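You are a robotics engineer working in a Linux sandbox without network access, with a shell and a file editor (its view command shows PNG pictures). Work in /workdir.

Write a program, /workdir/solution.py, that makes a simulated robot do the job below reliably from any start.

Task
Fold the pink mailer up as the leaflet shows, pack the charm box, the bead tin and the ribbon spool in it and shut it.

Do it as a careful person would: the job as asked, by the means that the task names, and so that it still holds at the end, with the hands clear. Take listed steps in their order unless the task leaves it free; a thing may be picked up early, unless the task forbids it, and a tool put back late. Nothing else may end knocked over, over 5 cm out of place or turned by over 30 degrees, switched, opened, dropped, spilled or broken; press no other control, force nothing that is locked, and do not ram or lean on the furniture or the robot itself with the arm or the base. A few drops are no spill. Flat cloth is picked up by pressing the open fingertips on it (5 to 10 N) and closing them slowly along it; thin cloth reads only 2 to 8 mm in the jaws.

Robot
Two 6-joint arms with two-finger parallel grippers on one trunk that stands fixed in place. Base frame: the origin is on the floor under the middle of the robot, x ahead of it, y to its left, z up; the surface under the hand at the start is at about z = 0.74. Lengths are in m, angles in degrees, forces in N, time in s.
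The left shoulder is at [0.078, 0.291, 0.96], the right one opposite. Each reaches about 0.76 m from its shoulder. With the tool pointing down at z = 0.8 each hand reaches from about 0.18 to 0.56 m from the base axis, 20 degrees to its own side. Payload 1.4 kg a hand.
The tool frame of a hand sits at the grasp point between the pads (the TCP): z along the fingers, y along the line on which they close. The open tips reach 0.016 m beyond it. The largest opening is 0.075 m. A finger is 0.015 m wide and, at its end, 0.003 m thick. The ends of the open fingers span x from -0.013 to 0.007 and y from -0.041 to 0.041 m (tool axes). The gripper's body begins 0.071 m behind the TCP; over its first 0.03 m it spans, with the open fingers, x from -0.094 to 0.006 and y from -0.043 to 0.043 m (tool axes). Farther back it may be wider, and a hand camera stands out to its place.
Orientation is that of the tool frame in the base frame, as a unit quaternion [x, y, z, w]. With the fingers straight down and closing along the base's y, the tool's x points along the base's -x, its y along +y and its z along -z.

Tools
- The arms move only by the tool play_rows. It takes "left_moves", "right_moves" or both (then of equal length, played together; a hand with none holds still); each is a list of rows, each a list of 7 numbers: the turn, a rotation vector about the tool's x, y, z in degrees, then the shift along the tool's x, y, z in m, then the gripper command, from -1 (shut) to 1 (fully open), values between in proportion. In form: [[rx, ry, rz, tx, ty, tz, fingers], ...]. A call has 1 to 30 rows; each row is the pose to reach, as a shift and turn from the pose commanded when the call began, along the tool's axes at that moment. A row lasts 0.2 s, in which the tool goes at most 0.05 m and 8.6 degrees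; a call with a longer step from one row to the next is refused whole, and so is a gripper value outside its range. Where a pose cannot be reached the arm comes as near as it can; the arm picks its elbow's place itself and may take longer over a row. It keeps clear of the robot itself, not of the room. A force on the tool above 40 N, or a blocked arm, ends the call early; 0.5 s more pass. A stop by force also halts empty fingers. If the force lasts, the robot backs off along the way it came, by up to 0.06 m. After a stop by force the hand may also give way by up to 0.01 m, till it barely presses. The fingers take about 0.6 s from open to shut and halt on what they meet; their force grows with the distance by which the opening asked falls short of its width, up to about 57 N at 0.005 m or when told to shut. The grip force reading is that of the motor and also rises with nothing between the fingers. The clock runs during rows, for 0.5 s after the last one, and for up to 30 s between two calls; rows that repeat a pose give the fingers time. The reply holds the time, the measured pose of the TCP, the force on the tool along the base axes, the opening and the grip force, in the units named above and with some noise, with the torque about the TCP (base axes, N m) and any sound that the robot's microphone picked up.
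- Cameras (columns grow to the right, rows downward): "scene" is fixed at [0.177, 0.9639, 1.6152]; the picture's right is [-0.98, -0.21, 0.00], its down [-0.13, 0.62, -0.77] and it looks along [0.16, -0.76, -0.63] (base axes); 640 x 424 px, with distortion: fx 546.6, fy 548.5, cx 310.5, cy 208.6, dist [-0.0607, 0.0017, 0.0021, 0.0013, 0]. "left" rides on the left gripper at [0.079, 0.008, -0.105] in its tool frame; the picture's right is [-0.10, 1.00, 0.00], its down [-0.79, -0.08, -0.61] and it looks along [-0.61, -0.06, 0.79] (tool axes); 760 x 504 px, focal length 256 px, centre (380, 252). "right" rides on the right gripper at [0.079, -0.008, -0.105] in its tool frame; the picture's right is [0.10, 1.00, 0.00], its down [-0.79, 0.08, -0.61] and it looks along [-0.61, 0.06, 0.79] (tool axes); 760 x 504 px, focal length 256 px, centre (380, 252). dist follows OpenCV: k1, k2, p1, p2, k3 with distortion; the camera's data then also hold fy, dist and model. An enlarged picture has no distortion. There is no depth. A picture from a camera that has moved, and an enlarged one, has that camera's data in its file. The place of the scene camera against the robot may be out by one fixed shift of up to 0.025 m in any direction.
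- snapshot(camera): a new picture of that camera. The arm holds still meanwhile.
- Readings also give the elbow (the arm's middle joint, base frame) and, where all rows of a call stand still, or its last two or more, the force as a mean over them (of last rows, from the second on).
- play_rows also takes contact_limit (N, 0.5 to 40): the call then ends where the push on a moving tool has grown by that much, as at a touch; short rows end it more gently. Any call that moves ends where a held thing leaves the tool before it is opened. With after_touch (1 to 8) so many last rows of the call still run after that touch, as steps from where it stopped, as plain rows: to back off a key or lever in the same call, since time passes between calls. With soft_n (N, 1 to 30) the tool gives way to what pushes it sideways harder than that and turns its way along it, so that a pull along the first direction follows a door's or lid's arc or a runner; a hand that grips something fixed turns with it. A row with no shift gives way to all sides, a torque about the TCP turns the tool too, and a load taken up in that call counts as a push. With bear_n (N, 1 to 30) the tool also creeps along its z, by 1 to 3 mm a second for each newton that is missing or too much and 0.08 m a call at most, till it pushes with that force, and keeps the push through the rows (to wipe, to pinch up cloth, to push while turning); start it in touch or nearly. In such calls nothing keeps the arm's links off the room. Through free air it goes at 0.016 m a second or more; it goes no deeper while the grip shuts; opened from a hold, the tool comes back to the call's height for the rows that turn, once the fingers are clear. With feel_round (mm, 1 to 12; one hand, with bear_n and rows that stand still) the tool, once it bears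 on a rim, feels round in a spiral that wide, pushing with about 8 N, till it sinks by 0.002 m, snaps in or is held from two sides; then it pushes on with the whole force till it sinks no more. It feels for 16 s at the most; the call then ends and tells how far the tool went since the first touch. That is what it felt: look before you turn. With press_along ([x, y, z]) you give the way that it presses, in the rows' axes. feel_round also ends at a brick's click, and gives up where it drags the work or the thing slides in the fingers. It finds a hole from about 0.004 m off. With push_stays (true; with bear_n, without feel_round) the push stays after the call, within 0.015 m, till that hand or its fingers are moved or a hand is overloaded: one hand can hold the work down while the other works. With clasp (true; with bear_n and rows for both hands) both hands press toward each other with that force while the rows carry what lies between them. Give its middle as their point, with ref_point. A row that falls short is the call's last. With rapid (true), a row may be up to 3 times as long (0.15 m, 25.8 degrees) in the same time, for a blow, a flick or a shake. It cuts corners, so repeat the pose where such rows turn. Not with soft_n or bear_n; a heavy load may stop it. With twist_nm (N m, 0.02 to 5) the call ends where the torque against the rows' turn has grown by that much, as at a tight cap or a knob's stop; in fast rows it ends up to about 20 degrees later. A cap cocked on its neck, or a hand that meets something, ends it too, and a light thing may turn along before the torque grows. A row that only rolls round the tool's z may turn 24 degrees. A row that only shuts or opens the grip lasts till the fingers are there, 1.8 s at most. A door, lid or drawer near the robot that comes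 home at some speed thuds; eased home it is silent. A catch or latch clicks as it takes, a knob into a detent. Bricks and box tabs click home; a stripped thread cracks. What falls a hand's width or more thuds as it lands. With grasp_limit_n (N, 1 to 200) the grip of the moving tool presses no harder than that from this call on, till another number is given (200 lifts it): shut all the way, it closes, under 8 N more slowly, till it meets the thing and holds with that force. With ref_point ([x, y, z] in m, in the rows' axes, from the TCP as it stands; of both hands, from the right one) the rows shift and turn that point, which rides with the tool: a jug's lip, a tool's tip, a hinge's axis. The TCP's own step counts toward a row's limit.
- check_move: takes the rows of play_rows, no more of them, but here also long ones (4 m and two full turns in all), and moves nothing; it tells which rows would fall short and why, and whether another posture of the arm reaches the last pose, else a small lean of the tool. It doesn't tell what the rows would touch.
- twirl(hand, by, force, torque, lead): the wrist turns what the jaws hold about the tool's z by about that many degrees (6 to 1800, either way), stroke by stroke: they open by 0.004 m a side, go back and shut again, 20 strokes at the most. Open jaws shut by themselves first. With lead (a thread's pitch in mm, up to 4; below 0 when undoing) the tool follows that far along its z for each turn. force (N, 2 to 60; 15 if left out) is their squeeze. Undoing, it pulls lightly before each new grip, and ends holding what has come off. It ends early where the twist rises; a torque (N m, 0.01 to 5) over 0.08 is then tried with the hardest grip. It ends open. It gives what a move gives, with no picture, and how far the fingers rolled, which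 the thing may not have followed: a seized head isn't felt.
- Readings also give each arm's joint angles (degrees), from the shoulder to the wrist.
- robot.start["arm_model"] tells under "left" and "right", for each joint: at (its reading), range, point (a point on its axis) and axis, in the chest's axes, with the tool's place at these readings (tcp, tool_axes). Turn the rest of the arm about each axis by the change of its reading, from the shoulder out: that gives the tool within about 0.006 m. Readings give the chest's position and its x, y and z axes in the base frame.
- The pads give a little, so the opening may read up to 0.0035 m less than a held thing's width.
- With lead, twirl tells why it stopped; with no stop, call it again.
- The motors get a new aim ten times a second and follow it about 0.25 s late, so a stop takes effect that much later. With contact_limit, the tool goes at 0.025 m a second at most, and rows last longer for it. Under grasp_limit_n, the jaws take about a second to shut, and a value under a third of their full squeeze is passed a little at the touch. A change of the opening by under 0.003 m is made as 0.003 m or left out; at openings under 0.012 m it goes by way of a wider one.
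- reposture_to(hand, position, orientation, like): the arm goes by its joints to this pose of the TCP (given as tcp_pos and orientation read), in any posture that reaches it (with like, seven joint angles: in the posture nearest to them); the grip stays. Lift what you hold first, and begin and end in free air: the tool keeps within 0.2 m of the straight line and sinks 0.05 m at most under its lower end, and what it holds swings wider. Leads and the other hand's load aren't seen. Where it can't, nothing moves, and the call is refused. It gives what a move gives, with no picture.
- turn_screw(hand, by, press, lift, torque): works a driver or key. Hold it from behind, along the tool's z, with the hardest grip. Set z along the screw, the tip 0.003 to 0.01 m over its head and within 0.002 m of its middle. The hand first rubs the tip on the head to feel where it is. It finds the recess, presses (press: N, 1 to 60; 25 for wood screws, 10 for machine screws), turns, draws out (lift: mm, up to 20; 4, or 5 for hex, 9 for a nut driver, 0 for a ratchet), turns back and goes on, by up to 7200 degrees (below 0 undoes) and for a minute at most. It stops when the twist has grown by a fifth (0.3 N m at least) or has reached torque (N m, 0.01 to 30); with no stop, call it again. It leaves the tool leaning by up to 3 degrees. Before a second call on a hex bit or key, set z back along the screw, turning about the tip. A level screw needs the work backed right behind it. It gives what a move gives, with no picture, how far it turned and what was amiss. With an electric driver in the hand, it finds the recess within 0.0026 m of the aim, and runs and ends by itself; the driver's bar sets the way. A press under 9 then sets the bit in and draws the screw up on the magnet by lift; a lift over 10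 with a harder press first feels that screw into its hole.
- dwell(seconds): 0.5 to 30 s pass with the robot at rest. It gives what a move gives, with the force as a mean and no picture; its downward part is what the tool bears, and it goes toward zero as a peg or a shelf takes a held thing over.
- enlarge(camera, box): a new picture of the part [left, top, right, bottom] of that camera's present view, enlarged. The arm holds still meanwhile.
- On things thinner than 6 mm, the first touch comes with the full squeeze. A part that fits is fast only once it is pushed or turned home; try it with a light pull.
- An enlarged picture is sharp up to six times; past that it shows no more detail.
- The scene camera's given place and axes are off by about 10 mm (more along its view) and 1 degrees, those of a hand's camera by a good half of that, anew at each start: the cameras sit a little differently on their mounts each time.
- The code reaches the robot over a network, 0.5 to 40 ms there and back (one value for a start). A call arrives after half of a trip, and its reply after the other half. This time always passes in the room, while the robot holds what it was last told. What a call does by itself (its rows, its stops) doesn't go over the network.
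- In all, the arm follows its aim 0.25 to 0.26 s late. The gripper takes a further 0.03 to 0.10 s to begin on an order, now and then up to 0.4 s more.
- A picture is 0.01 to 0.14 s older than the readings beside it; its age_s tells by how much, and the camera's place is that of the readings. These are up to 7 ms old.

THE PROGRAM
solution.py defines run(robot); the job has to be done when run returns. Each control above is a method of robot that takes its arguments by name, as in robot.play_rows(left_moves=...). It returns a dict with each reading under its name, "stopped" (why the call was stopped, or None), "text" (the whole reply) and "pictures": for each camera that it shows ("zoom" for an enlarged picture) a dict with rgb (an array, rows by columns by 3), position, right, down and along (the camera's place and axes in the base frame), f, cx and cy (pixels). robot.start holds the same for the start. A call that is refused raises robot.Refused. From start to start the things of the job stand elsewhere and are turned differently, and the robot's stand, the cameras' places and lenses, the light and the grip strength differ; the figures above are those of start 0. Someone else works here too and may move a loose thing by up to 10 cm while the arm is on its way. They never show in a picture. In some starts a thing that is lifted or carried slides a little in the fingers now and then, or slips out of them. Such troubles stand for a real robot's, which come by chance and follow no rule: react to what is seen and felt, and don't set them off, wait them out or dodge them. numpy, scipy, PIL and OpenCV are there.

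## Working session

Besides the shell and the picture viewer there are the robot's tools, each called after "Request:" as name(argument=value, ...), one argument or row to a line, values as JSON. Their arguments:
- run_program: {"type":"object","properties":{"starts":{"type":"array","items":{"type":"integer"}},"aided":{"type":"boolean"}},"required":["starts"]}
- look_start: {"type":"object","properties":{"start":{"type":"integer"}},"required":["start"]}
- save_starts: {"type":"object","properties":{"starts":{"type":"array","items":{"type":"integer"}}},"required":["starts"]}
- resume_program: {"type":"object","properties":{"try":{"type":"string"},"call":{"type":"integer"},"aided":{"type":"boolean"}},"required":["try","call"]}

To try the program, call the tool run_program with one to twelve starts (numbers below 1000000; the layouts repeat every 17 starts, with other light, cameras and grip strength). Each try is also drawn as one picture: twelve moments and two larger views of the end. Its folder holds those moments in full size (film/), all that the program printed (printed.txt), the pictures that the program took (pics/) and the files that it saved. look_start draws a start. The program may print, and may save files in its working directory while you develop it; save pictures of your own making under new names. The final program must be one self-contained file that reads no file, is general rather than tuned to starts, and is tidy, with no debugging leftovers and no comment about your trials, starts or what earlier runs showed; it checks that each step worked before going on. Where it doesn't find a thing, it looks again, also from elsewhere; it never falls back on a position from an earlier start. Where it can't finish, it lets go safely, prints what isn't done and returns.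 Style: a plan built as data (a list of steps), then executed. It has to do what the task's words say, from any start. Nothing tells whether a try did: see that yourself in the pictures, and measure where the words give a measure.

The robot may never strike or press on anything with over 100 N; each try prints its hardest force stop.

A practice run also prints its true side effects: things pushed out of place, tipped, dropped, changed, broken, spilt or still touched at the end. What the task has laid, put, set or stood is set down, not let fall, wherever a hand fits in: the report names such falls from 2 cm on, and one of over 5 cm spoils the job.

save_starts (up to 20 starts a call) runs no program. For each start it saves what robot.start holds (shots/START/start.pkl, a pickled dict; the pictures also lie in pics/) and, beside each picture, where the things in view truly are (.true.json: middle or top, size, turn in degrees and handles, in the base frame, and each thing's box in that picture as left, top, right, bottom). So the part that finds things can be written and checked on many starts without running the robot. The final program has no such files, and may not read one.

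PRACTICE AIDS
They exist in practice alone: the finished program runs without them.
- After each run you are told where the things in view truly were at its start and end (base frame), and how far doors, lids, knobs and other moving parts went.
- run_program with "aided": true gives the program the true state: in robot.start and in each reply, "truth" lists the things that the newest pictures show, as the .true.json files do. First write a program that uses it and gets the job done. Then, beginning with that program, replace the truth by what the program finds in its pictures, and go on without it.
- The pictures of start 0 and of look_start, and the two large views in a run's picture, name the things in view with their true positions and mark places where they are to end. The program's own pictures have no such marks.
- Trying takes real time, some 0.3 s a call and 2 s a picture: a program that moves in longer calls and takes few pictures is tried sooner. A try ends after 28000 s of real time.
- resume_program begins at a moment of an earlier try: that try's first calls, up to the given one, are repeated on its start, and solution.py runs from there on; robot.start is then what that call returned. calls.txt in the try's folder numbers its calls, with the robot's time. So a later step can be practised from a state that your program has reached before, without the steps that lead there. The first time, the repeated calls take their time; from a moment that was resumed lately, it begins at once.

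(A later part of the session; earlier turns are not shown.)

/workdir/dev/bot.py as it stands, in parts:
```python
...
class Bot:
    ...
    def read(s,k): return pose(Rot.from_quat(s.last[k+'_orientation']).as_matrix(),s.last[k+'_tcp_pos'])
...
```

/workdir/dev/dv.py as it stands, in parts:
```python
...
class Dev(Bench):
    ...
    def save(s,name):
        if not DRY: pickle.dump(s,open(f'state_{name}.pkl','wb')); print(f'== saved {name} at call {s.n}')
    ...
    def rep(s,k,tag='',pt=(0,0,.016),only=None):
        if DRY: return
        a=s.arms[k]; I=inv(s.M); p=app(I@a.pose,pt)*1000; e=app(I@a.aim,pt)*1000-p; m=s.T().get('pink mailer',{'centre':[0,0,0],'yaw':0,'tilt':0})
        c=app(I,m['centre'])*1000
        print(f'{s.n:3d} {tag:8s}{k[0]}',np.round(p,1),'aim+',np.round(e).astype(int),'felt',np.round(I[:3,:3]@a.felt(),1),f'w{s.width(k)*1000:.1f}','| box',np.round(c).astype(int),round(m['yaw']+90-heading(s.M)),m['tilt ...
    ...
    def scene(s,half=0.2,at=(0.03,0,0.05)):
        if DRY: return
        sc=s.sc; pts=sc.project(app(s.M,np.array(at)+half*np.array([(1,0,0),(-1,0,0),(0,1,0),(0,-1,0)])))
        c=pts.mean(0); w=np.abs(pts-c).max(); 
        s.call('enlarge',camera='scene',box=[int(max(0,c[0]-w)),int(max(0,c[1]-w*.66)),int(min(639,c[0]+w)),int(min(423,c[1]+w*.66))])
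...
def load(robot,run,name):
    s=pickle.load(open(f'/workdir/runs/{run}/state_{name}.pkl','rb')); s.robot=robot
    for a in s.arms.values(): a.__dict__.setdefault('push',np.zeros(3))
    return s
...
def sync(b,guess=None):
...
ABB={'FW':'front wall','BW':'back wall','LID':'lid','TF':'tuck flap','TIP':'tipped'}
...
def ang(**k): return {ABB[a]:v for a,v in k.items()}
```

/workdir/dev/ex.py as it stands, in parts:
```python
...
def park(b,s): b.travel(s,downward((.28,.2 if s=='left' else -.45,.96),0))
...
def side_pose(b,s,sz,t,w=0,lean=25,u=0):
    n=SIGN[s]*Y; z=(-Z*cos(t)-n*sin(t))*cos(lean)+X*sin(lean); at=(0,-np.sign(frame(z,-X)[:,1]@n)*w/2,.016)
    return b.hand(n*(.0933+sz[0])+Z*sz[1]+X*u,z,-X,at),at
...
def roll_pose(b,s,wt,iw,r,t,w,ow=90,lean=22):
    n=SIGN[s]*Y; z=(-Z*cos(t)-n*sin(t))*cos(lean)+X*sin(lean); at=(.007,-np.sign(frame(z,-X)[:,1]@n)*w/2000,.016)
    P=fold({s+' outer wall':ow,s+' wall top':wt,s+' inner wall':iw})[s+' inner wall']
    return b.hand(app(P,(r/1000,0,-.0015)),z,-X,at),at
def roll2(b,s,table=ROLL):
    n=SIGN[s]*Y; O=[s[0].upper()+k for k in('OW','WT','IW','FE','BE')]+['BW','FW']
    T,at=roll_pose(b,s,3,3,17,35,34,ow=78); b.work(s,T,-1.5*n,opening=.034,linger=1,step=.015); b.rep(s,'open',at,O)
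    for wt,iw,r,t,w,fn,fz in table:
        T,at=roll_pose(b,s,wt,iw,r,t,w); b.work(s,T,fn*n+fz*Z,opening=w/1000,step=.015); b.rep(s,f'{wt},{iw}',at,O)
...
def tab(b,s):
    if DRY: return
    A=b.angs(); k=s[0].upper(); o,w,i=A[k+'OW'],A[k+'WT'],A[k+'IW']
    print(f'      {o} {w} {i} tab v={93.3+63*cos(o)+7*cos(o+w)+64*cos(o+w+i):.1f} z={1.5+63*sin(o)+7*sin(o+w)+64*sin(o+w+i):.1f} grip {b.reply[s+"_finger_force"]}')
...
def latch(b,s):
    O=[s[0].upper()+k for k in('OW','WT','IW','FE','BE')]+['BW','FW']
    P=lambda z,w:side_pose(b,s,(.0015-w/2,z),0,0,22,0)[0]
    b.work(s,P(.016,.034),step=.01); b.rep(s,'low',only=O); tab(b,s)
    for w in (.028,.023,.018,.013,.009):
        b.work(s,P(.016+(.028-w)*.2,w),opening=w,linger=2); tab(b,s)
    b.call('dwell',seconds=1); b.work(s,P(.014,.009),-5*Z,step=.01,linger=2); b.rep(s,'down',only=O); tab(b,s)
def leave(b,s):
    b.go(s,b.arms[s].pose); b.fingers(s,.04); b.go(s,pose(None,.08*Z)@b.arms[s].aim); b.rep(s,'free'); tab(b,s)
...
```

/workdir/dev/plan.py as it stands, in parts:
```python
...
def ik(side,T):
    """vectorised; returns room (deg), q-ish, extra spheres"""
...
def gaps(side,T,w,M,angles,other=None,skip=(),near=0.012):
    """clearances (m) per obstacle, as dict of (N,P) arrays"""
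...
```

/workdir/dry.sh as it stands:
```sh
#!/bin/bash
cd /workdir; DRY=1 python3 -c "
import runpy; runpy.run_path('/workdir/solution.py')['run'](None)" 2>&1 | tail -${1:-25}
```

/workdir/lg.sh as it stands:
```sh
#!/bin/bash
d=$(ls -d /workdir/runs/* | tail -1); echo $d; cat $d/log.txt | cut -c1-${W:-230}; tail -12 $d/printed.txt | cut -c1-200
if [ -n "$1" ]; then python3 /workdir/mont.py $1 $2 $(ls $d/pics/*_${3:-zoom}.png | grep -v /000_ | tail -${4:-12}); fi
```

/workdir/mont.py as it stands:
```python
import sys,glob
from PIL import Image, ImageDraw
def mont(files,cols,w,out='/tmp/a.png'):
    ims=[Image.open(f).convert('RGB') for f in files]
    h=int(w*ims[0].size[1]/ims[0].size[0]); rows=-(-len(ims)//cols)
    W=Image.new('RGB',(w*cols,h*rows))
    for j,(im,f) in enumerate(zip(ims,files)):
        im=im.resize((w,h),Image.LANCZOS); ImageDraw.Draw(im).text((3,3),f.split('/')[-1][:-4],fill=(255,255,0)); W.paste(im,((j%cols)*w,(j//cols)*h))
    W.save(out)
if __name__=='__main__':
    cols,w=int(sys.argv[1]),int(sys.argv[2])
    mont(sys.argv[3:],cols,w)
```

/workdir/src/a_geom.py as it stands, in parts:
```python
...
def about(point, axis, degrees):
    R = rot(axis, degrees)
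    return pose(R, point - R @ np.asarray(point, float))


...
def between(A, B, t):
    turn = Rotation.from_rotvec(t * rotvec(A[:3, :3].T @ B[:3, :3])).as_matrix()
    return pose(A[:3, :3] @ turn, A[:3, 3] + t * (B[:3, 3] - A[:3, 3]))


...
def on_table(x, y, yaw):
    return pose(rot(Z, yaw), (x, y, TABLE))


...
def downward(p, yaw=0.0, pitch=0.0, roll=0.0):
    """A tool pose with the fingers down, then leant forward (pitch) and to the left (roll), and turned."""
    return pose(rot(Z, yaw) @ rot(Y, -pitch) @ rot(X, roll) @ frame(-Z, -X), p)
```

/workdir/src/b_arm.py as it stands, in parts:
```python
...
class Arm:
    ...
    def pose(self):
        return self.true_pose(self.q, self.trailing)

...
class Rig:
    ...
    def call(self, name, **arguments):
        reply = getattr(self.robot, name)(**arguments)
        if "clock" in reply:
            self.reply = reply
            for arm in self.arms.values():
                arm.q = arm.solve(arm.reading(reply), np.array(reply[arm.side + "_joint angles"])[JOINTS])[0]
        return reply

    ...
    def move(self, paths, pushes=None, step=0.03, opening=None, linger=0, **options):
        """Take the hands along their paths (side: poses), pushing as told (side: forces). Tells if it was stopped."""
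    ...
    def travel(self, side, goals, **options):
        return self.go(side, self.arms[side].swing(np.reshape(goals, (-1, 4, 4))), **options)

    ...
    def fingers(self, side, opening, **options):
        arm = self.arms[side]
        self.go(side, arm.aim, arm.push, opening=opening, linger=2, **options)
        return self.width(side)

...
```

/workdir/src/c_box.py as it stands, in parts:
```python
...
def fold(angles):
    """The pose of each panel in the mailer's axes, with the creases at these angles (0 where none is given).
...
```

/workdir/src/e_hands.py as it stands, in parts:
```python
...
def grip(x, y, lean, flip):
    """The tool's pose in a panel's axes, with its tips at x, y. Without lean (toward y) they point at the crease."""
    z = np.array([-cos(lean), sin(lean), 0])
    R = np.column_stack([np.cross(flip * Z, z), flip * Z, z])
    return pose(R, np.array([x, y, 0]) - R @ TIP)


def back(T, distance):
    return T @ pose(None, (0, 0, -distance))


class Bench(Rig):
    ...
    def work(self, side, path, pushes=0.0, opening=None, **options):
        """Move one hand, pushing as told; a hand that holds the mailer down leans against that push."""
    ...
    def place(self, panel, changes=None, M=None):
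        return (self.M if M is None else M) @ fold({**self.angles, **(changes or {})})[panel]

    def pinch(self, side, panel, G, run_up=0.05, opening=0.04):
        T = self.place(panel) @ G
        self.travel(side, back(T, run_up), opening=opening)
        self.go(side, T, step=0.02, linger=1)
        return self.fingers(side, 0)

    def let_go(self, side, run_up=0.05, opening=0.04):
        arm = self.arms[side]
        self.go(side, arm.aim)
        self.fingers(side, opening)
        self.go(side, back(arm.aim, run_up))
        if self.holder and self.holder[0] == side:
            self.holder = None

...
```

```bash
cd /workdir && ./lg.sh 1 900
```

```text
/workdir/runs/067_start3
    ! 485 heard: click, click
491 free    r [-4.4 -91.7 97.3] aim+ [4 1 -2] felt [1.2 0.3 -2.4] w40.3 | box [5 5 1] 1 0 BW=91 FW=88 LBE=101 LFE=101 LID=-19 RFE=90 RIW=99 ROW=90 RWT=80
      89.6 80.3 98.9 tab v=85.5 z=1.7 grip 0.0
501 hold    r [-60.6 -46.7 31.8] aim+ [1 2 2] felt [0 0.4 -8.5] w2.2 | box [4 5 1] 0 0 BW=91 FW=90 LBE=101 LFE=101 LID=-19 RFE=90 RIW=99 ROW=90 RWT=80
509 parked  r [-59.2 -46.7 31.8] aim+ [1 1 2] felt [0.1 0.4 -8.7] w2.2 | box [5 5 1] 1 0 BW=91 FW=90 LBE=101 LFE=101 LID=-19 RFE=90 RIW=99 ROW=90 RWT=80
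== saved right_done at call 509
515 lifted  r [-61.1 -48.9 64.3] aim+ [3 1 0] felt [0.3 0.4 -0.2] w2.2 | box [3 5 36] 1 4 BW=91 FW=90 LFE=101 RFE=90 RIW=99 ROW=90 RWT=80
517 under   l [3.2 211.5 6.6] aim+ [-3 0 0] felt [-0.3 0.6 0.6] w0.0 | box [3 5 36] 1 4 BW=91 FW=90 LFE=101 RFE=90 RIW=99 ROW=90 RWT=80
521 down    r [-61.4 -47.9 31.9] aim+ [3 2 2] felt [-0.1 0 -6.1] w2.2 | box [3 5 2] 1 0 BW=91 FW=91 LBE=101 LFE=101 LIW=3 LOW=6 LWT=3 RFE=90 RIW=99 ROW=90 RWT=80
523 up60    l [4.2 149.6 83.6] aim+ [-4 1 -2] felt [-0.2 -1.1 0.1] w0.0 | box [3 4 1] 1 0 BW=91 FW=91 LBE=101 LFE=101 LIW=6 LOW=53 LWT=7 RFE=90 RIW=99 ROW=90 RWT=80
525 up88    l [2.3 105 99.6] aim+ [-2 1 0] felt [-0.4 -0.5 0.7] w0.0 | box [3 4 2] 1 0 BW=91 FW=91 LBE=101 LFE=101 LIW=5 LOW=82 LWT=6 RFE=90 RIW=99 ROW=90 RWT=80
== saved raised at call 525
527 open    l [-0.8 102.6 92.7] aim+ [1 8 -6] felt [0.1 -0.1 0.5] w33.9 | box [5 5 1] 1 0 BW=91 FW=91 LBE=101 LFE=101 LIW=4 LOW=84 LWT=4
529 12,8    l [-1.8 81.8 88.6] aim+ [2 6 -3] felt [-0.2 -2.4 -0.2] w33.9 | box [5 5 1] 1 0 BW=91 FW=91 LBE=101 LFE=101 LIW=11 LOW=91 LWT=16
531 36,12   l [-2.1 73.2 81.6] aim+ [2 7 -1] felt [0.1 -2.7 -4.1] w33.9 | box [5 5 1] 1 0 BW=91 FW=91 LBE=101 LFE=101 LIW=12 LOW=91 LWT=37
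533 62,15   l [-2.7 73.1 63] aim+ [3 2 9] felt [-0.8 -0.3 -5] w34.2 | box [5 6 1] 1 0 BW=91 FW=91 LBE=101 LFE=101 LIW=11 LOW=84 LWT=85
535 85,20   l [-3.3 77.1 58.2] aim+ [3 -4 5] felt [1 -2 -12.5] w34.4 | box [5 6 1] 1 0 BW=91 FW=91 LBE=101 LFE=101 LIW=12 LOW=82 LWT=92
537 90,33   l [-2.4 75.8 58.7] aim+ [2 -9 -5] felt [2.5 -4.2 -12.8] w33.9 | box [5 6 1] 1 0 BW=91 FW=91 LBE=101 LFE=101 LIW=14 LOW=82 LWT=91
539 90,50   l [-1.6 74.4 58.6] aim+ [2 -10 -18] felt [3 -4.5 -12.6] w33.9 | box [5 5 1] 1 0 BW=91 FW=91 LBE=101 LFE=101 LIW=17 LOW=82 LWT=90
== saved rolled at call 539
541 low     l [8.1 76.7 32.3] aim+ [-8 1 -16] felt [0.5 -1.3 -4.8] w34.2 | box [5 5 1] 1 0 BW=91 FW=91 LBE=96 LFE=96 LIW=43 LOW=90 LWT=99
      90.5 98.8 43.2 tab v=46.9 z=12.6 grip 1.4
      90.5 98.8 56.4 tab v=59.5 z=5.0 grip 2.0
      90.4 98.3 60.9 tab v=63.6 z=3.5 grip 4.1
      89.9 91.3 71.0 tab v=66.8 z=3.4 grip 19.1
      89.8 83.8 82.0 tab v=70.6 z=3.3 grip 30.2
      90.4 76.1 92.8 tab v=74.2 z=3.2 grip 50.5
554 down    l [5.3 85.1 26.3] aim+ [-5 5 -12] felt [-0.1 -0.1 -7] w14.6 | box [5 5 1] 1 0 BW=91 FW=91 LBE=93 LFE=93 LIW=97 LOW=90 LWT=74
      90.3 74.0 96.6 tab v=76.1 z=3.2 grip 30.7
560 free    l [4.6 85.3 105.2] aim+ [0 0 1] felt [-0 -0.1 0.2] w40.3 | box [5 5 2] 1 0 FW=91 LBE=90 LFE=90 LIW=54 LOW=52 LWT=56 LID=-19 RFE=90 RIW=99 ROW=90 RWT=80
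      51.6 55.7 54.1 tab v=69.7 z=78.0 grip 0.1
== saved left_done at call 560
```

```bash
cd /workdir && cat >> dev/ex.py <<'EOF'
ROLL=((12,8,15,35,34,-5,-2),(36,12,14,35,34,-5,-5.5),(62,15,13,32,34,-4.5,-8.5),(85,20,13,28,34,-3,-11))
def roll3(b,s):
    n=SIGN[s]*Y; O=[s[0].upper()+k for k in('OW','WT','IW','FE','BE')]+['BW','FW']
    roll2(b,s,ROLL)
    P=lambda z,w,t=0:side_pose(b,s,(.0015-w/2,z),t,0,22,0)[0]
    T,at=roll_pose(b,s,72,10,18,25,34); b.work(s,T,-2*n-2*Z,step=.015); b.rep(s,'eased',at,O)
    b.work(s,P(.066,.046,8),-2*n-2*Z,opening=.046,step=.015,linger=1); b.rep(s,'wide',at,O)
    b.work(s,P(.044,.046),-2*n-5*Z,step=.015); b.rep(s,'z44',at,O)
    b.work(s,P(.03,.038),-1*n-5*Z,opening=.038,step=.015); b.rep(s,'z30',at,O)
    b.work(s,P(.016,.038),-3*Z,step=.015); b.rep(s,'z16',at,O)
EOF
cat > solution.py <<'EOF'
import sys,time; sys.path.insert(0,'/workdir/dev')
from ex import *
@guarded
def run(robot):
    b=load(robot,'067_start3','raised'); b.call('dwell',seconds=0.5); s='left'
    roll3(b,s); b.save('rolled'); b.arms[s].opening=.034; latch(b,s); leave(b,s); sync(b); b.save('left_done'); park(b,s); b.scene()
EOF
./dry.sh
```

```text
   dry 540 line [6] hands:-11@73r2
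   dry 542 line [6] hands:-16@81r0
   dry 544 line [6] hands:-7@97r0
   dry 546 line [6] hands:5@97r0
   dry 548 line [6] hands:-0@97r0
   dry 550 line [6] hands:2@98r0
   dry 552 line [6] hands:5@98r0
   dry 554 line [6] hands:8@99r0
   dry 567 line [6] hands:5@81r0
```

Request:
resume_program(
  try="067_start3",
  call=525,
  aided=true,
)

```text
start 3: the program ran to its end; ended at 520 s after 16 calls; force stops 0; side effects: order box front is still touched; order box left side is still touched; order box left inner is still touched; picture: runs/068_start3/film.png
truly, at the start (base frame, m): pink mailer middle [0.344, -0.135, 0.741], turned -83.0 degrees; charm box middle [0.335, 0.172, 0.752], turned -99.0 degrees; pink mailer inside top [0.348, -0.134, 0.743], turned -83.0 degrees; bead tin middle [0.422, 0.152, 0.752], turned -113.0 degrees; ribbon spool middle [0.51, 0.132, 0.752], turned -88.0 degrees; pink mailer front wall middle [0.255, -0.146, 0.741], turned to 0.0 degrees (shut 90.0, open 0.0); order tray middle [0.422, 0.152, 0.744], turned -103.0 degrees; pink mailer left outer wall middle [0.329, -0.01, 0.741], turned to -0.0 degrees (shut 90.0, open 0.0); pink mailer left front ear middle [0.242, -0.03, 0.741], turned to -0.0 degrees (shut 90.0, open 0.0); pink mailer back wall middle [0.434, -0.123, 0.741], turned to -0.0 degrees (shut 90.0, open 0.0); pink mailer left inner wall middle [0.321, 0.058, 0.741], turned to 0.0 degrees (shut 90.0, open 0.0); pink mailer right outer wall middle [0.36, -0.259, 0.741], turned to -0.0 degrees (shut 90.0, open 0.0); pink mailer right front ear middle [0.27, -0.261, 0.741], turned to -0.0 degrees (shut 90.0, open 0.0); pink mailer left wall top middle [0.325, 0.024, 0.741], turned to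 0.0 degrees (shut 90.0, open 0.0); pink mailer left back ear middle [0.419, -0.008, 0.741], turned to 0.0 degrees (shut 90.0, open 0.0); pink mailer right back ear middle [0.447, -0.239, 0.741], turned to 0.0 degrees (shut 90.0, open 0.0)
truly, at the end (base frame, m): pink mailer middle [0.367, -0.19, 0.741], turned -90.0 degrees; charm box middle [0.335, 0.172, 0.752], turned -99.0 degrees; pink mailer inside top [0.371, -0.191, 0.743], turned -90.0 degrees; ribbon spool middle [0.51, 0.132, 0.752], turned -88.0 degrees; pink mailer left wall top middle [0.368, -0.101, 0.805], turned to 83.5 degrees (shut 90.0, open 0.0); pink mailer left inner wall middle [0.368, -0.136, 0.805], turned to 6.1 degrees (shut 90.0, open 0.0); pink mailer right front ear middle [0.334, -0.28, 0.771], turned to 89.5 degrees (shut 90.0, open 0.0); pink mailer left outer wall middle [0.368, -0.098, 0.773], turned to 90.7 degrees (shut 90.0, open 0.0); pink mailer front wall middle [0.308, -0.19, 0.773], turned to 90.6 degrees (shut 90.0, open 0.0); pink mailer left front ear middle [0.335, -0.105, 0.771], turned to 100.7 degrees (shut 90.0, open 0.0); pink mailer left back ear middle [0.4, -0.106, 0.771], turned to 100.7 degrees (shut 90.0, open 0.0); pink mailer right inner wall middle [0.366, -0.277, 0.775], turned to 98.9 degrees (shut 90.0, open 0.0); pink mailer right wall top middle [0.366, -0.281, 0.805], turned to 80.4 degrees (shut 90.0, open 0.0); pink mailer right outer wall middle [0.366, -0.284, 0.773], turned to 89.6 degrees (shut 90.0, open 0.0); pink mailer left lid wing middle [0.443, -0.086, 0.86], turned to 1.3 degrees (shut 90.0, open 0.0); pink mailer back wall middle [0.426, -0.191, 0.773], turned to 91.1 degrees (shut 90.0, open 0.0)
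truly, parts that move: pink mailer front wall turns from 90 (shut) to 0 (open) degrees: 0 at the start, 0 to 90.6 on the way, 90.6 at the end; pink mailer left outer wall turns from 90 (shut) to 0 (open) degrees: -0 at the start, -0 to 90.7 on the way, 90.7 at the end; pink mailer left front ear turns from 90 (shut) to 0 (open) degrees: -0 at the start, -0 to 100.7 on the way, 100.7 at the end; pink mailer back wall turns from 90 (shut) to 0 (open) degrees: -0 at the start, -0 to 91.2 on the way, 91.1 at the end; pink mailer left inner wall turns from 90 (shut) to 0 (open) degrees: 0 at the start, 0 to 13.8 on the way, 6.1 at the end; pink mailer right outer wall turns from 90 (shut) to 0 (open) degrees: -0 at the start, -0 to 90 on the way, 89.6 at the end; pink mailer right front ear turns from 90 (shut) to 0 (open) degrees: -0 at the start, -0 to 90.1 on the way, 89.5 at the end; pink mailer left wall top turns from 90 (shut) to 0 (open) degrees: 0 at the start, 0 to 92.3 on the way, 83.5 at the end
```

```bash
cd /workdir && ./lg.sh 1 900
```

```text
/workdir/runs/068_start3
528 open    l [-1.4 102.5 92.9] aim+ [1 8 -6] felt [-0.6 1.1 1.4] w33.9 | box [5 5 1] 1 0 BW=91 FW=91 LBE=101 LFE=101 LIW=4 LOW=84 LWT=4
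530 12,8    l [-2.3 82.4 88.4] aim+ [2 6 -3] felt [0.2 -3.1 -1.2] w33.9 | box [5 6 1] 1 0 BW=91 FW=91 LBE=101 LFE=101 LIW=11 LOW=91 LWT=15
532 36,12   l [-3 73.3 81.2] aim+ [3 7 -1] felt [-1.3 -0.1 -1.3] w33.9 | box [5 6 1] 1 0 BW=91 FW=91 LBE=101 LFE=101 LIW=12 LOW=91 LWT=37
534 62,15   l [-2.8 67.6 69.2] aim+ [3 7 3] felt [-0.9 -0.2 -5] w34.2 | box [5 6 1] 1 0 BW=91 FW=91 LBE=101 LFE=101 LIW=12 LOW=90 LWT=66
536 85,20   l [-3.3 73.3 57.3] aim+ [3 0 6] felt [0.4 -2.3 -10] w34.2 | box [5 6 1] 1 0 BW=91 FW=91 LBE=101 LFE=101 LIW=14 LOW=85 LWT=92
538 eased   l [-2.1 64.8 70.2] aim+ [2 4 0] felt [0.1 -0.4 -1] w33.9 | box [5 6 1] 1 0 BW=91 FW=91 LBE=101 LFE=101 LIW=5 LOW=91 LWT=73
540 wide    l [-3.3 53.6 63.7] aim+ [-3 1 2] felt [-0.8 -1 -0.3] w45.9 | box [5 6 1] 1 0 BW=91 FW=91 LBE=101 LFE=101 LIW=6 LOW=91 LWT=84
CRASH Trouble('left hand would fall short: row 2 (row 2: the arm would meet the other arm; short by 0.004 m and 1.0 degrees; no clear posture reaches the last pose from here; it does with the tool turned by [-14.0, 0.0, -5.0] degrls: cannot access '/workdir/runs/068_start3/pics/*_zoom.png': No such file or directory
Traceback (most recent call last):
  File "/workdir/mont.py", line 12, in <module>
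    mont(sys.argv[3:],cols,w)
    ~~~~^^^^^^^^^^^^^^^^^^^^^
  File "/workdir/mont.py", line 5, in mont
    h=int(w*ims[0].size[1]/ims[0].size[0]); rows=-(-len(ims)//cols)
            ~~~^^^
IndexError: list index out of range
```

```bash
cd /workdir && cat >> dev/ex.py <<'EOF'
def wall_holder(b,s,force=6):
    P=lambda z,w:side_pose(b,s,(.0015-w/2,z),0,0,22,0)[0]
    b.go(s,b.arms[s].pose); b.fingers(s,.016); b.go(s,P(.03,.009),step=.01,linger=1); b.fingers(s,.006); b.go(s,b.arms[s].aim,-force*Z); b.holder=s,force; b.rep(s,'wallhold'); tab(b,s)
def raise_side3(b,s,lift=.003,roll=9):
    o,f=b.holder; n=SIGN[s]*Y; S=lambda *a,**k:side_pose(b,s,*a,**k)[0]; H=b.arms[o].aim
    b.travel(s,[S((.16,.1),45),S((.155,.03),50)],opening=0)
    b.go(o,H,0*Z); b.go(o,b.M@pose(None,lift*Z)@about(-n*.093,X,roll*SIGN[s])@inv(b.M)@H,step=.015); b.rep(o,'lifted')
    b.go(s,[S((.15,.007),55),S((.118,.007),55)],step=.02); b.rep(s,'under')
    b.go(o,H,step=.015); b.go(o,H,-f*Z); b.rep(o,'down')
    for As in((15,30,45,60),(75,88)):
        b.work(s,[S(np.interp(a,(10,60),(.116,.1))*np.array((cos(a-5),sin(a-5))),np.interp(a,(40,90),(50,35))) for a in As],[1.2*(Z*cos(a)-n*sin(a)) for a in As],step=.02); b.rep(s,f'up{As[-1]}')
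EOF
cat > solution.py <<'EOF'
import sys,time; sys.path.insert(0,'/workdir/dev')
from ex import *
@guarded
def run(robot):
    b=load(robot,'065_start3','w12'); b.call('dwell',seconds=0.5); s='right'
    P=lambda z,w:side_pose(b,s,(.0015-w/2,z),0,0,22,0)[0]
    b.fingers(s,.009); b.call('dwell',seconds=1); b.go(s,P(.014,.009),-5*Z,step=.01,linger=2); wall_holder(b,s); sync(b)
    b.let_go('left',.1); park(b,'left'); sync(b); b.rep(s,'parked'); b.save('right_done')
    s='left'
    raise_side3(b,s); sync(b); b.save('raised')
    roll3(b,s); b.save('rolled');  b.arms[s].opening=.034; latch(b,s); leave(b,s); sync(b); b.save('left_done'); park(b,s); b.scene()
EOF
./dry.sh
```

```text
(no output)
```

Request:
resume_program(
  try="065_start3",
  call=479,
  aided=true,
)

```text
start 3: the program ran to its end; ended at 531 s after 84 calls; force stops 0; side effects: order box right side is still touched; order box right inner is still touched; picture: runs/069_start3/film.png
truly, at the start (base frame, m): pink mailer middle [0.344, -0.135, 0.741], turned -83.0 degrees; charm box middle [0.335, 0.172, 0.752], turned -99.0 degrees; pink mailer inside top [0.348, -0.134, 0.743], turned -83.0 degrees; bead tin middle [0.422, 0.152, 0.752], turned -113.0 degrees; ribbon spool middle [0.51, 0.132, 0.752], turned -88.0 degrees; pink mailer front wall middle [0.255, -0.146, 0.741], turned to 0.0 degrees (shut 90.0, open 0.0); order tray middle [0.422, 0.152, 0.744], turned -103.0 degrees; pink mailer left outer wall middle [0.329, -0.01, 0.741], turned to -0.0 degrees (shut 90.0, open 0.0); pink mailer left front ear middle [0.242, -0.03, 0.741], turned to -0.0 degrees (shut 90.0, open 0.0); pink mailer back wall middle [0.434, -0.123, 0.741], turned to -0.0 degrees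 (shut 90.0, open 0.0); pink mailer left inner wall middle [0.321, 0.058, 0.741], turned to 0.0 degrees (shut 90.0, open 0.0); pink mailer right outer wall middle [0.36, -0.259, 0.741], turned to -0.0 degrees (shut 90.0, open 0.0); pink mailer right front ear middle [0.27, -0.261, 0.741], turned to -0.0 degrees (shut 90.0, open 0.0); pink mailer left wall top middle [0.325, 0.024, 0.741], turned to 0.0 degrees (shut 90.0, open 0.0); pink mailer left back ear middle [0.419, -0.008, 0.741], turned to 0.0 degrees (shut 90.0, open 0.0); pink mailer right back ear middle [0.447, -0.239, 0.741], turned to 0.0 degrees (shut 90.0, open 0.0)
truly, at the end (base frame, m): pink mailer middle [0.372, -0.195, 0.741], turned -91.0 degrees; charm box middle [0.335, 0.172, 0.752], turned -99.0 degrees; pink mailer inside top [0.376, -0.195, 0.743], turned -91.0 degrees; bead tin middle [0.422, 0.152, 0.752], turned -113.0 degrees; ribbon spool middle [0.51, 0.132, 0.752], turned -88.0 degrees; pink mailer right inner wall middle [0.37, -0.282, 0.774], turned to 99.3 degrees (shut 90.0, open 0.0); pink mailer right outer wall middle [0.37, -0.288, 0.773], turned to 90.3 degrees (shut 90.0, open 0.0); pink mailer right wall top middle [0.37, -0.284, 0.805], turned to 81.1 degrees (shut 90.0, open 0.0); pink mailer right front ear middle [0.337, -0.284, 0.772], turned to 89.8 degrees (shut 90.0, open 0.0); pink mailer front wall middle [0.313, -0.194, 0.773], turned to 89.1 degrees (shut 90.0, open 0.0); pink mailer right lid wing middle [0.446, -0.302, 0.86], turned to 0.1 degrees (shut 90.0, open 0.0); pink mailer back wall middle [0.43, -0.196, 0.773], turned to 91.0 degrees (shut 90.0, open 0.0); pink mailer lid middle [0.447, -0.197, 0.859], turned to -18.8 degrees (shut 90.0, open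 0.0); pink mailer left inner wall middle [0.374, -0.109, 0.775], turned to 98.6 degrees (shut 90.0, open 0.0); pink mailer left wall top middle [0.374, -0.105, 0.805], turned to 80.6 degrees (shut 90.0, open 0.0); pink mailer left front ear middle [0.341, -0.104, 0.772], turned to 89.5 degrees (shut 90.0, open 0.0)
truly, parts that move: pink mailer front wall turns from 90 (shut) to 0 (open) degrees: 0 at the start, 0 to 89.1 on the way, 89.1 at the end; pink mailer left outer wall turns from 90 (shut) to 0 (open) degrees: -0 at the start, -0 to 90.7 on the way, 89.6 at the end; pink mailer left front ear turns from 90 (shut) to 0 (open) degrees: -0 at the start, -0 to 101.5 on the way, 89.5 at the end; pink mailer back wall turns from 90 (shut) to 0 (open) degrees: -0 at the start, -0 to 91.2 on the way, 91 at the end; pink mailer left inner wall turns from 90 (shut) to 0 (open) degrees: 0 at the start, 0 to 105.4 on the way, 98.6 at the end; pink mailer right outer wall turns from 90 (shut) to 0 (open) degrees: -0 at the start, -0 to 90.4 on the way, 90.3 at the end; pink mailer right front ear turns from 90 (shut) to 0 (open) degrees: -0 at the start, -0 to 90.1 on the way, 89.8 at the end; pink mailer left wall top turns from 90 (shut) to 0 (open) degrees: 0 at the start, 0 to 98.8 on the way, 80.6 at the end
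```

```bash
cd /workdir && ./lg.sh 1 900
```

```text
/workdir/runs/069_start3
    ! 485 heard: click, click
495 wallholdr [-2.4 -90.2 30.8] aim+ [2 0 -1] felt [0.4 0.1 -7.3] w9.0 | box [5 5 2] 1 0 BW=91 FW=88 LBE=101 LFE=101 LID=-19 RFE=90 RIW=100 ROW=90 RWT=81
      89.7 80.7 99.7 tab v=86.8 z=1.7 grip 33.0
503 parked  r [-1.7 -90.2 30.8] aim+ [2 0 -1] felt [0.6 0.2 -7.7] w9.0 | box [6 5 2] 1 0 BW=91 FW=88 LBE=101 LFE=101 LID=-19 RFE=90 RIW=100 ROW=90 RWT=81
== saved right_done at call 503
509 lifted  r [-1.2 -94.7 34.3] aim+ [1 0 -1] felt [0.8 0.5 -1.8] w9.0 | box [6 4 18] 1 9 BW=91 FW=88 RFE=90 RIW=100 ROW=90 RWT=81
511 under   l [1.6 210.9 8.1] aim+ [-2 0 -1] felt [-0.7 1.9 1.5] w0.0 | box [6 3 18] 1 9 BW=91 FW=88 RFE=90 RIW=100 ROW=90 RWT=81
515 down    r [-1.1 -92.5 31] aim+ [1 2 -1] felt [0.8 0.4 -7.9] w9.0 | box [8 3 2] 0 0 BW=91 FW=88 LIW=3 LOW=6 LWT=3 LID=-19 RFE=90 RIW=100 ROW=90 RWT=81
517 up60    l [3.7 149.7 83.3] aim+ [-4 1 -2] felt [-0.5 -0.5 0.6] w0.0 | box [8 1 2] 0 0 FW=88 LBE=101 LFE=101 LIW=6 LOW=51 LWT=7 RFE=90 RIW=100 ROW=90 RWT=81
519 up88    l [2.1 104.2 100.2] aim+ [-2 1 -1] felt [-0.1 -0.8 0.4] w0.0 | box [8 1 2] 0 0 FW=88 LBE=101 LFE=101 LIW=5 LOW=80 LWT=6 RFE=90 RIW=100 ROW=90 RWT=81
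== saved raised at call 519
521 open    l [-2.4 102.5 93.2] aim+ [2 8 -7] felt [0.1 0.2 0.7] w33.9 | box [5 5 2] 1 0 FW=88 LBE=101 LFE=101 LIW=4 LOW=84 LWT=5
523 12,8    l [-2.7 82.4 88.7] aim+ [3 6 -3] felt [0.3 -3.3 -2] w33.9 | box [5 5 2] 1 0 FW=88 LBE=101 LFE=101 LIW=11 LOW=91 LWT=15
525 36,12   l [-3.1 73.3 81.4] aim+ [3 7 -1] felt [0.1 -2.7 -4.8] w34.2 | box [5 5 2] 1 0 FW=88 LBE=101 LFE=101 LIW=12 LOW=91 LWT=37
527 62,15   l [-3.6 67.4 66.8] aim+ [4 7 5] felt [-1.1 0.3 -4.4] w34.2 | box [5 5 1] 1 0 FW=88 LBE=101 LFE=101 LIW=11 LOW=90 LWT=71
529 85,20   l [-4 71.6 56.4] aim+ [4 2 7] felt [-0.1 -1 -8.8] w34.2 | box [5 5 1] 1 0 FW=88 LBE=101 LFE=101 LIW=12 LOW=86 LWT=93
531 eased   l [-2.5 64.7 70.6] aim+ [2 4 0] felt [0.2 -0.6 -0.6] w33.9 | box [5 5 2] 1 0 FW=88 LBE=101 LFE=101 LIW=5 LOW=91 LWT=73
533 wide    l [-3.9 53.9 64] aim+ [-3 1 2] felt [-0.7 -1.1 -0.5] w45.9 | box [5 5 1] 1 0 BW=91 FW=88 LBE=101 LFE=101 LIW=6 LOW=91 LWT=83
535 z44     l [-4.5 53.7 45.1] aim+ [-2 1 -4] felt [-0.1 -1.7 -4.9] w45.9 | box [5 5 1] 1 0 BW=91 FW=88 LBE=101 LFE=100 LIW=21 LOW=91 LWT=94
537 z30     l [-7.5 56.8 21.3] aim+ [1 2 6] felt [-0.6 -0.3 -3] w38.1 | box [5 5 1] 1 0 BW=91 FW=88 LBE=96 LFE=94 LIW=46 LOW=90 LWT=99
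539 z16     l [-5.6 58.3 13] aim+ [-1 1 0] felt [-0.1 -0.1 -2.7] w38.1 | box [5 5 1] 1 0 BW=91 FW=88 LBE=95 LFE=94 LIW=51 LOW=90 LWT=99
== saved rolled at call 539
541 low     l [1.5 77.6 13.7] aim+ [-2 0 2] felt [-0.4 -0.1 0.4] w33.3 | box [5 5 1] 1 0 BW=91 FW=88 LBE=94 LFE=93 LIW=56 LOW=90 LWT=99
      90.4 98.8 56.3 tab v=59.4 z=5.1 grip 0.6
    ! 543 stopped in row 3 (left hand): the held thing left the tool; the commanded pose is now the measured one
      89.3 97.5 63.4 tab v=65.4 z=3.5 grip 6.8
      89.1 89.1 75.2 tab v=69.0 z=3.4 grip 7.6
      89.2 77.1 92.8 tab v=75.3 z=3.3 grip 7.4
      89.6 70.4 104.6 tab v=81.1 z=3.2 grip 6.2
      89.8 74.8 105.4 tab v=86.8 z=2.4 grip 1.6
    ! 554 heard: click, click
554 down    l [-0.1 88.2 12.1] aim+ [0 2 2] felt [-0.8 0.8 -3.1] w9.5 | box [6 4 1] 1 0 BW=91 FW=89 LBE=90 LFE=90 LIW=100 LOW=90 LWT=81
      89.7 80.6 99.7 tab v=86.7 z=1.7 grip 2.2
560 free    l [-2.6 90 92.3] aim+ [2 -1 0] felt [0 -0 0.4] w39.5 | box [6 4 1] 1 0 FW=89 LBE=90 LFE=90 LIW=99 LOW=90 LWT=81 RFE=90 RIW=99 ROW=90 RWT=81
      89.6 80.6 98.6 tab v=85.5 z=1.7 grip 0.1
== saved left_done at call 560
```

```bash
cd /workdir && ls runs/069_start3/pics | tail -3; python3 mont.py 1 900 $(ls runs/069_start3/pics/*_zoom.png | tail -1) 2>&1 | tail -1; ls runs/069_start3/film | tail -3
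```

```text
625_zoom.json
625_zoom.png
09_524s.png
10_531s.png
11_531s.png
```

View /tmp/a.png

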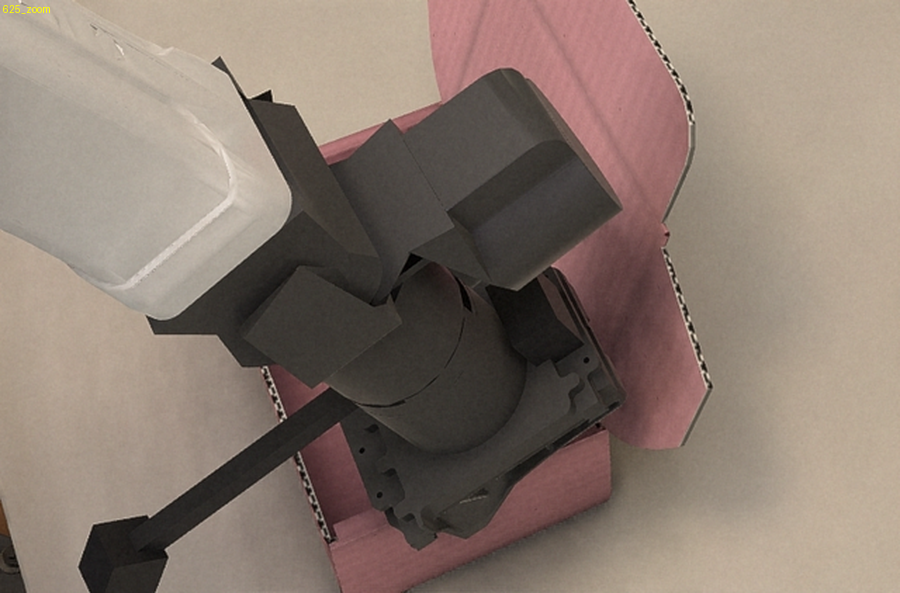

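```bash
cd /workdir && cat > /tmp/p1.py <<'EOF'
import sys; sys.path.insert(0,'/workdir/dev')
from plan import *
BOX=ang(FW=89,BW=91,LOW=90,ROW=90,LWT=81,RWT=81,LIW=99,RIW=99,LFE=90,RFE=90,LBE=90,RBE=90)
def G(s,lean,a=.072,d=.036): return grip(d,-SIGN[s]*(a-.0528),SIGN[s]*lean,-SIGN[s])
for lean in (45,55,62):
  print('lean',lean)
  for lid,w in ((-19,0),(0,0),(5,45),(8,93),(25,93),(42,90)):
    A={**BOX,**ang(LID=lid,LLW=w,RLW=w)}; P=fold(A); T={s:P[s+' lid wing']@G(s,lean) for s in SIDES}
    Ms=[on_table(x,-.06,0) for x in(.30,.34,.38,.42,.46)]
    for s,o in (('left','right'),('right','left')):
        rooms=[int(ik(s,(M@T[s])[None])[0][0]) for M in Ms]; pl=[int(gaps(s,T[s][None],.003,M,A)[0]['plate'].min()*1000) for M in Ms]
        g,far,room,q=gaps(s,T[s][None],.003,Ms[2],A,(o,T[o],.003),skip=(s+' lid wing',))
        inv_={v:k for k,v in ABB.items()}
        print(f'{lid:4d}{w:4d} {s[0]}',rooms,'plate',pl,np.round(q[0]).astype(int),' '.join(f'{inv_.get(n,n)}:{d.min()*1000:.0f}' for n,d in g.items() if d.min()<.014 and n!='plate'))
EOF
python3 /tmp/p1.py
```

```text
lean 45
 -19   0 l [27, 27, 19, -4, -30] plate [199, 238, 242, 202, 179] [50 61 69 -48 65] 
 -19   0 r [18, 12, 4, -9, -30] plate [199, 238, 246, 211, 185] [49 63 83 46 -86] 
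   0   0 l [35, 34, 34, 33, 32] plate [160, 195, 232, 270, 254] [27 98 35 -41 62] 
   0   0 r [30, 30, 30, 30, 25] plate [160, 195, 232, 270, 259] [25 99 51 45 -85] 
   5  45 l [30, 36, 43, 51, 60] plate [37, 71, 109, 147, 187] [8 131 -9 -5 10] 
   5  45 r [18, 25, 33, 42, 51] plate [37, 71, 109, 147, 187] [-3 142 -5 21 -24] 
   8  93 l [26, 29, 32, 35, 38] plate [0, 7, 41, 80, 119] [17 120 5 42 -42] other:7
   8  93 r [22, 26, 31, 38, 45] plate [0, 7, 41, 80, 119] [0 143 -9 -32 28] other:7
  25  93 l [7, 12, 17, 21, 26] plate [-20, -15, 24, 64, 104] [22 136 -30 58 -35] 
  25  93 r [7, 8, 13, 19, 27] plate [-20, -15, 24, 64, 98] [9 161 -53 -45 22] 
  42  90 l [-6, -6, -6, -4, 0] plate [-8, -9, -12, -12, 9] [47 143 -95 66 -5] table:-6
  42  90 r [-47, -45, -37, -29, -21] plate [-8, -13, -14, -15, -3] [54 165 -126 -52 3] table:-6
lean 55
 -19   0 l [27, 19, 8, -30, -30] plate [199, 239, 227, 181, 179] [55 48 79 -39 64] 
 -19   0 r [16, 10, 2, -30, -30] plate [199, 239, 244, 191, 188] [50 58 86 37 -82] 
   0   0 l [45, 44, 44, 38, 24] plate [165, 199, 236, 269, 246] [29 91 43 -31 61] 
   0   0 r [40, 38, 35, 30, 23] plate [165, 199, 236, 273, 260] [24 97 52 34 -80] 
   5  45 l [41, 47, 55, 63, 66] plate [59, 88, 122, 158, 196] [12 120 9 -2 9] 
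   5  45 r [28, 35, 43, 52, 58] plate [59, 88, 122, 158, 196] [1 132 10 14 -25] 
   8  93 l [36, 38, 41, 43, 45] plate [28, 33, 58, 93, 130] [19 111 19 34 -44] TF:7 other:7
   8  93 r [30, 34, 41, 48, 54] plate [28, 33, 58, 93, 130] [2 134 7 -25 29] TF:7 other:7
  25  93 l [18, 21, 25, 29, 33] plate [-20, -19, 20, 60, 100] [18 129 -10 49 -42] TF:7 other:11
  25  93 r [13, 16, 20, 26, 34] plate [-20, -19, 20, 60, 100] [1 154 -27 -38 27] TF:7 other:11
  42  90 l [1, 6, 13, 18, 24] plate [-20, -20, 18, 42, 53] [32 143 -58 62 -24] TF:8
  42  90 r [0, 0, -1, 1, 6] plate [-20, -20, 18, 32, 41] [30 167 -89 -48 14] TF:8
lean 62
 -19   0 l [21, 13, 0, -30, -30] plate [199, 239, 209, 180, 178] [62 34 89 -33 64] TF:10
 -19   0 r [15, 9, 0, -30, -30] plate [199, 239, 240, 191, 188] [52 53 88 30 -80] TF:10
   0   0 l [48, 44, 39, 32, 16] plate [168, 202, 238, 262, 236] [31 85 49 -24 60] TF:10
   0   0 r [40, 38, 34, 29, 22] plate [168, 202, 238, 275, 259] [24 95 54 27 -77] TF:10
   5  45 l [49, 56, 64, 64, 55] plate [77, 102, 134, 169, 206] [16 111 21 -1 9] TF:10
   5  45 r [35, 42, 50, 60, 62] plate [77, 102, 134, 169, 206] [5 124 20 10 -25] TF:10
   8  93 l [43, 45, 47, 49, 51] plate [46, 52, 75, 107, 142] [21 105 28 27 -44] TF:0 other:9
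   8  93 r [35, 41, 48, 55, 58] plate [46, 52, 75, 107, 142] [5 127 17 -20 30] TF:0 other:9
  25  93 l [25, 28, 31, 35, 38] plate [-15, -15, 21, 61, 101] [17 124 2 43 -44] TF:0 other:9
  25  93 r [18, 21, 26, 33, 40] plate [-15, -15, 21, 61, 101] [-1 148 -14 -33 29] TF:0 other:9
  42  90 l [7, 12, 17, 22, 27] plate [-20, -20, 13, 53, 86] [25 140 -38 57 -32] TF:2
  42  90 r [3, 5, 9, 16, 23] plate [-20, -20, 13, 53, 73] [16 165 -64 -44 20] TF:2
```

```bash
cd /workdir && cat >> dev/ex.py <<'EOF'
def wall_carry(b,M,s='right'):
    H=inv(b.M)@b.arms[s].aim; b.go(s,b.arms[s].aim,-1*Z); b.go(s,M@H,-1*Z,step=.025,linger=1); b.M=M; b.go(s,b.arms[s].aim,-5*Z); b.rep(s,'carried')
def WG(s,lean=57,a=.072,d=.036): return grip(d,-SIGN[s]*(a-.0528),SIGN[s]*lean,-SIGN[s])
EOF
cat > solution.py <<'EOF'
import sys,time; sys.path.insert(0,'/workdir/dev')
from ex import *
@guarded
def run(robot):
    b=load(robot,'069_start3','left_done'); b.call('dwell',seconds=0.5); O=['BW','FW','LID','TF','LLW','RLW']
    b.travel('left',downward((.3,.2,.97),0)); wall_carry(b,on_table(.355,-.065,0)); sync(b); b.save('carried')
    b.pinch('left','left lid wing',WG('left'),.045,.03); b.rep('left','pinch',only=O)
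    b.angles['lid']=0; b.go('left',b.place('left lid wing')@WG('left'),-3*Z); b.rep('left','tilt',only=O)
    s='right'; b.go(s,b.arms[s].aim); b.fingers(s,.03); b.go(s,pose(None,b.vec((-.03,0,.07)))@b.arms[s].aim); sync(b)
    b.travel(s,downward((.33,-.25,.97),30)); b.pinch(s,'right lid wing',WG(s),.045,.03); b.rep(s,'pinch',only=O); b.save('wings')
    M0=b.M; M1=on_table(.45,-.065,0)
    for steps,f in ((((.3,3,30),(.6,5,60)),2),(((1,5,93),),2),(((1,15,93),(1,25,92)),4),(((1,35,91),(1,44,90)),4)):
        b.move({s:[b.place(s+' lid wing',ang(LID=l,LLW=w,RLW=w),between(M0,M1,k))@WG(s) for k,l,w in steps] for s in SIDES},{s:-f*Z for s in SIDES},step=.02,linger=1)
        b.M=between(M0,M1,steps[-1][0])
        for s in SIDES: b.rep(s,f'{steps[-1][1:]}',only=O)
    b.call('dwell',seconds=3); b.save('tilted'); b.move({s:b.arms[s].aim for s in SIDES}); b.move({s:b.arms[s].aim for s in SIDES},opening=.02,linger=2); b.rep('left','open',only=O)
    b.move({s:[pose(None,.015*Z)@back(b.arms[s].aim,.04),pose(None,.1*Z+.06*SIGN[s]*Y)@back(b.arms[s].aim,.05)] for s in SIDES}); b.rep('left','free',only=O); sync(b); b.save('engaged')
    park(b,'left'); b.scene()
EOF
./dry.sh
```

```text
   dry 602 line [16] roomR:1@0r0
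   dry 604 line [16] roomR:1@0r0
CRASH Trouble('the right hand cannot reach [0.367 -0.207 0.943]') [('solution.py', 17), ('b_arm.py', 170), ('b_arm.py', 157)]
```

```bash
cd /workdir && python3 - <<'EOF'
s=open('solution.py').read()
s=s.replace("on_table(.45,-.065,0)","on_table(.475,-.065,0)")
s=s.replace("[pose(None,.015*Z)@back(b.arms[s].aim,.04),pose(None,.1*Z+.06*SIGN[s]*Y)@back(b.arms[s].aim,.05)]","[back(b.arms[s].aim,.03),pose(None,.01*Z+.07*SIGN[s]*Y+.02*X)@back(b.arms[s].aim,.03)]")
s=s.replace("park(b,'left'); b.scene()","b.travel('left',downward((.36,.2,.97),0,20)); b.scene()")
open('solution.py','w').write(s)
EOF
./dry.sh
```

```text
   dry 602 line [16] roomR:4@0r0
   dry 604 line [16] roomR:5@0r0
   dry 606 line [17] roomR:-1@0r4
   dry 608 line [18] roomR:-1@0r0
```

Request:
resume_program(
  try="069_start3",
  call=560,
  aided=true,
)

```text
start 3: the program ran to its end; ended at 571 s after 49 calls; force stops 0; side effects: none; picture: runs/070_start3/film.png
truly, at the start (base frame, m): pink mailer middle [0.344, -0.135, 0.741], turned -83.0 degrees; charm box middle [0.335, 0.172, 0.752], turned -99.0 degrees; pink mailer inside top [0.348, -0.134, 0.743], turned -83.0 degrees; bead tin middle [0.422, 0.152, 0.752], turned -113.0 degrees; ribbon spool middle [0.51, 0.132, 0.752], turned -88.0 degrees; pink mailer front wall middle [0.255, -0.146, 0.741], turned to 0.0 degrees (shut 90.0, open 0.0); order tray middle [0.422, 0.152, 0.744], turned -103.0 degrees; pink mailer left outer wall middle [0.329, -0.01, 0.741], turned to -0.0 degrees (shut 90.0, open 0.0); pink mailer left front ear middle [0.242, -0.03, 0.741], turned to -0.0 degrees (shut 90.0, open 0.0); pink mailer back wall middle [0.434, -0.123, 0.741], turned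 to -0.0 degrees (shut 90.0, open 0.0); pink mailer left inner wall middle [0.321, 0.058, 0.741], turned to 0.0 degrees (shut 90.0, open 0.0); pink mailer right outer wall middle [0.36, -0.259, 0.741], turned to -0.0 degrees (shut 90.0, open 0.0); pink mailer right front ear middle [0.27, -0.261, 0.741], turned to -0.0 degrees (shut 90.0, open 0.0); pink mailer left wall top middle [0.325, 0.024, 0.741], turned to 0.0 degrees (shut 90.0, open 0.0); pink mailer left back ear middle [0.419, -0.008, 0.741], turned to 0.0 degrees (shut 90.0, open 0.0); pink mailer right back ear middle [0.447, -0.239, 0.741], turned to 0.0 degrees (shut 90.0, open 0.0)
truly, at the end (base frame, m): pink mailer middle [0.479, -0.059, 0.741], turned -89.0 degrees; charm box middle [0.335, 0.172, 0.752], turned -99.0 degrees; bead tin middle [0.422, 0.152, 0.752], turned -113.0 degrees; ribbon spool middle [0.51, 0.132, 0.752], turned -88.0 degrees; pink mailer right lid wing middle [0.488, -0.142, 0.841], turned to 85.6 degrees (shut 90.0, open 0.0); pink mailer right wall top middle [0.48, -0.149, 0.805], turned to 81.2 degrees (shut 90.0, open 0.0); pink mailer right front ear middle [0.447, -0.149, 0.772], turned to 89.5 degrees (shut 90.0, open 0.0); pink mailer right outer wall middle [0.48, -0.152, 0.773], turned to 89.6 degrees (shut 90.0, open 0.0); pink mailer right inner wall middle [0.48, -0.145, 0.775], turned to 98.1 degrees (shut 90.0, open 0.0); pink mailer lid middle [0.508, -0.058, 0.853], turned to 32.3 degrees (shut 90.0, open 0.0); pink mailer front wall middle [0.42, -0.059, 0.773], turned to 89.5 degrees (shut 90.0, open 0.0); pink mailer tuck flap middle [0.463, -0.059, 0.926], turned to -1.3 degrees (shut 90.0, open 0.0); pink mailer back wall middle [0.538, -0.058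, 0.773], turned to 89.8 degrees (shut 90.0, open 0.0); pink mailer left lid wing middle [0.487, 0.025, 0.841], turned to 85.9 degrees (shut 90.0, open 0.0); order tray middle [0.422, 0.152, 0.744], turned -103.0 degrees; pink mailer left wall top middle [0.478, 0.032, 0.805], turned to 81.5 degrees (shut 90.0, open 0.0)
truly, parts that move: pink mailer front wall turns from 90 (shut) to 0 (open) degrees: 0 at the start, 0 to 89.5 on the way, 89.5 at the end; pink mailer left outer wall turns from 90 (shut) to 0 (open) degrees: -0 at the start, -0 to 90.7 on the way, 89.6 at the end; pink mailer left front ear turns from 90 (shut) to 0 (open) degrees: -0 at the start, -0 to 101.5 on the way, 89.5 at the end; pink mailer back wall turns from 90 (shut) to 0 (open) degrees: -0 at the start, -0 to 91.2 on the way, 89.8 at the end; pink mailer left inner wall turns from 90 (shut) to 0 (open) degrees: 0 at the start, 0 to 105.4 on the way, 97.8 at the end; pink mailer right outer wall turns from 90 (shut) to 0 (open) degrees: -0 at the start, -0 to 90.4 on the way, 89.6 at the end; pink mailer right front ear turns from 90 (shut) to 0 (open) degrees: -0 at the start, -0 to 90.1 on the way, 89.5 at the end; pink mailer left wall top turns from 90 (shut) to 0 (open) degrees: 0 at the start, 0 to 98.8 on the way, 81.5 at the end
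```

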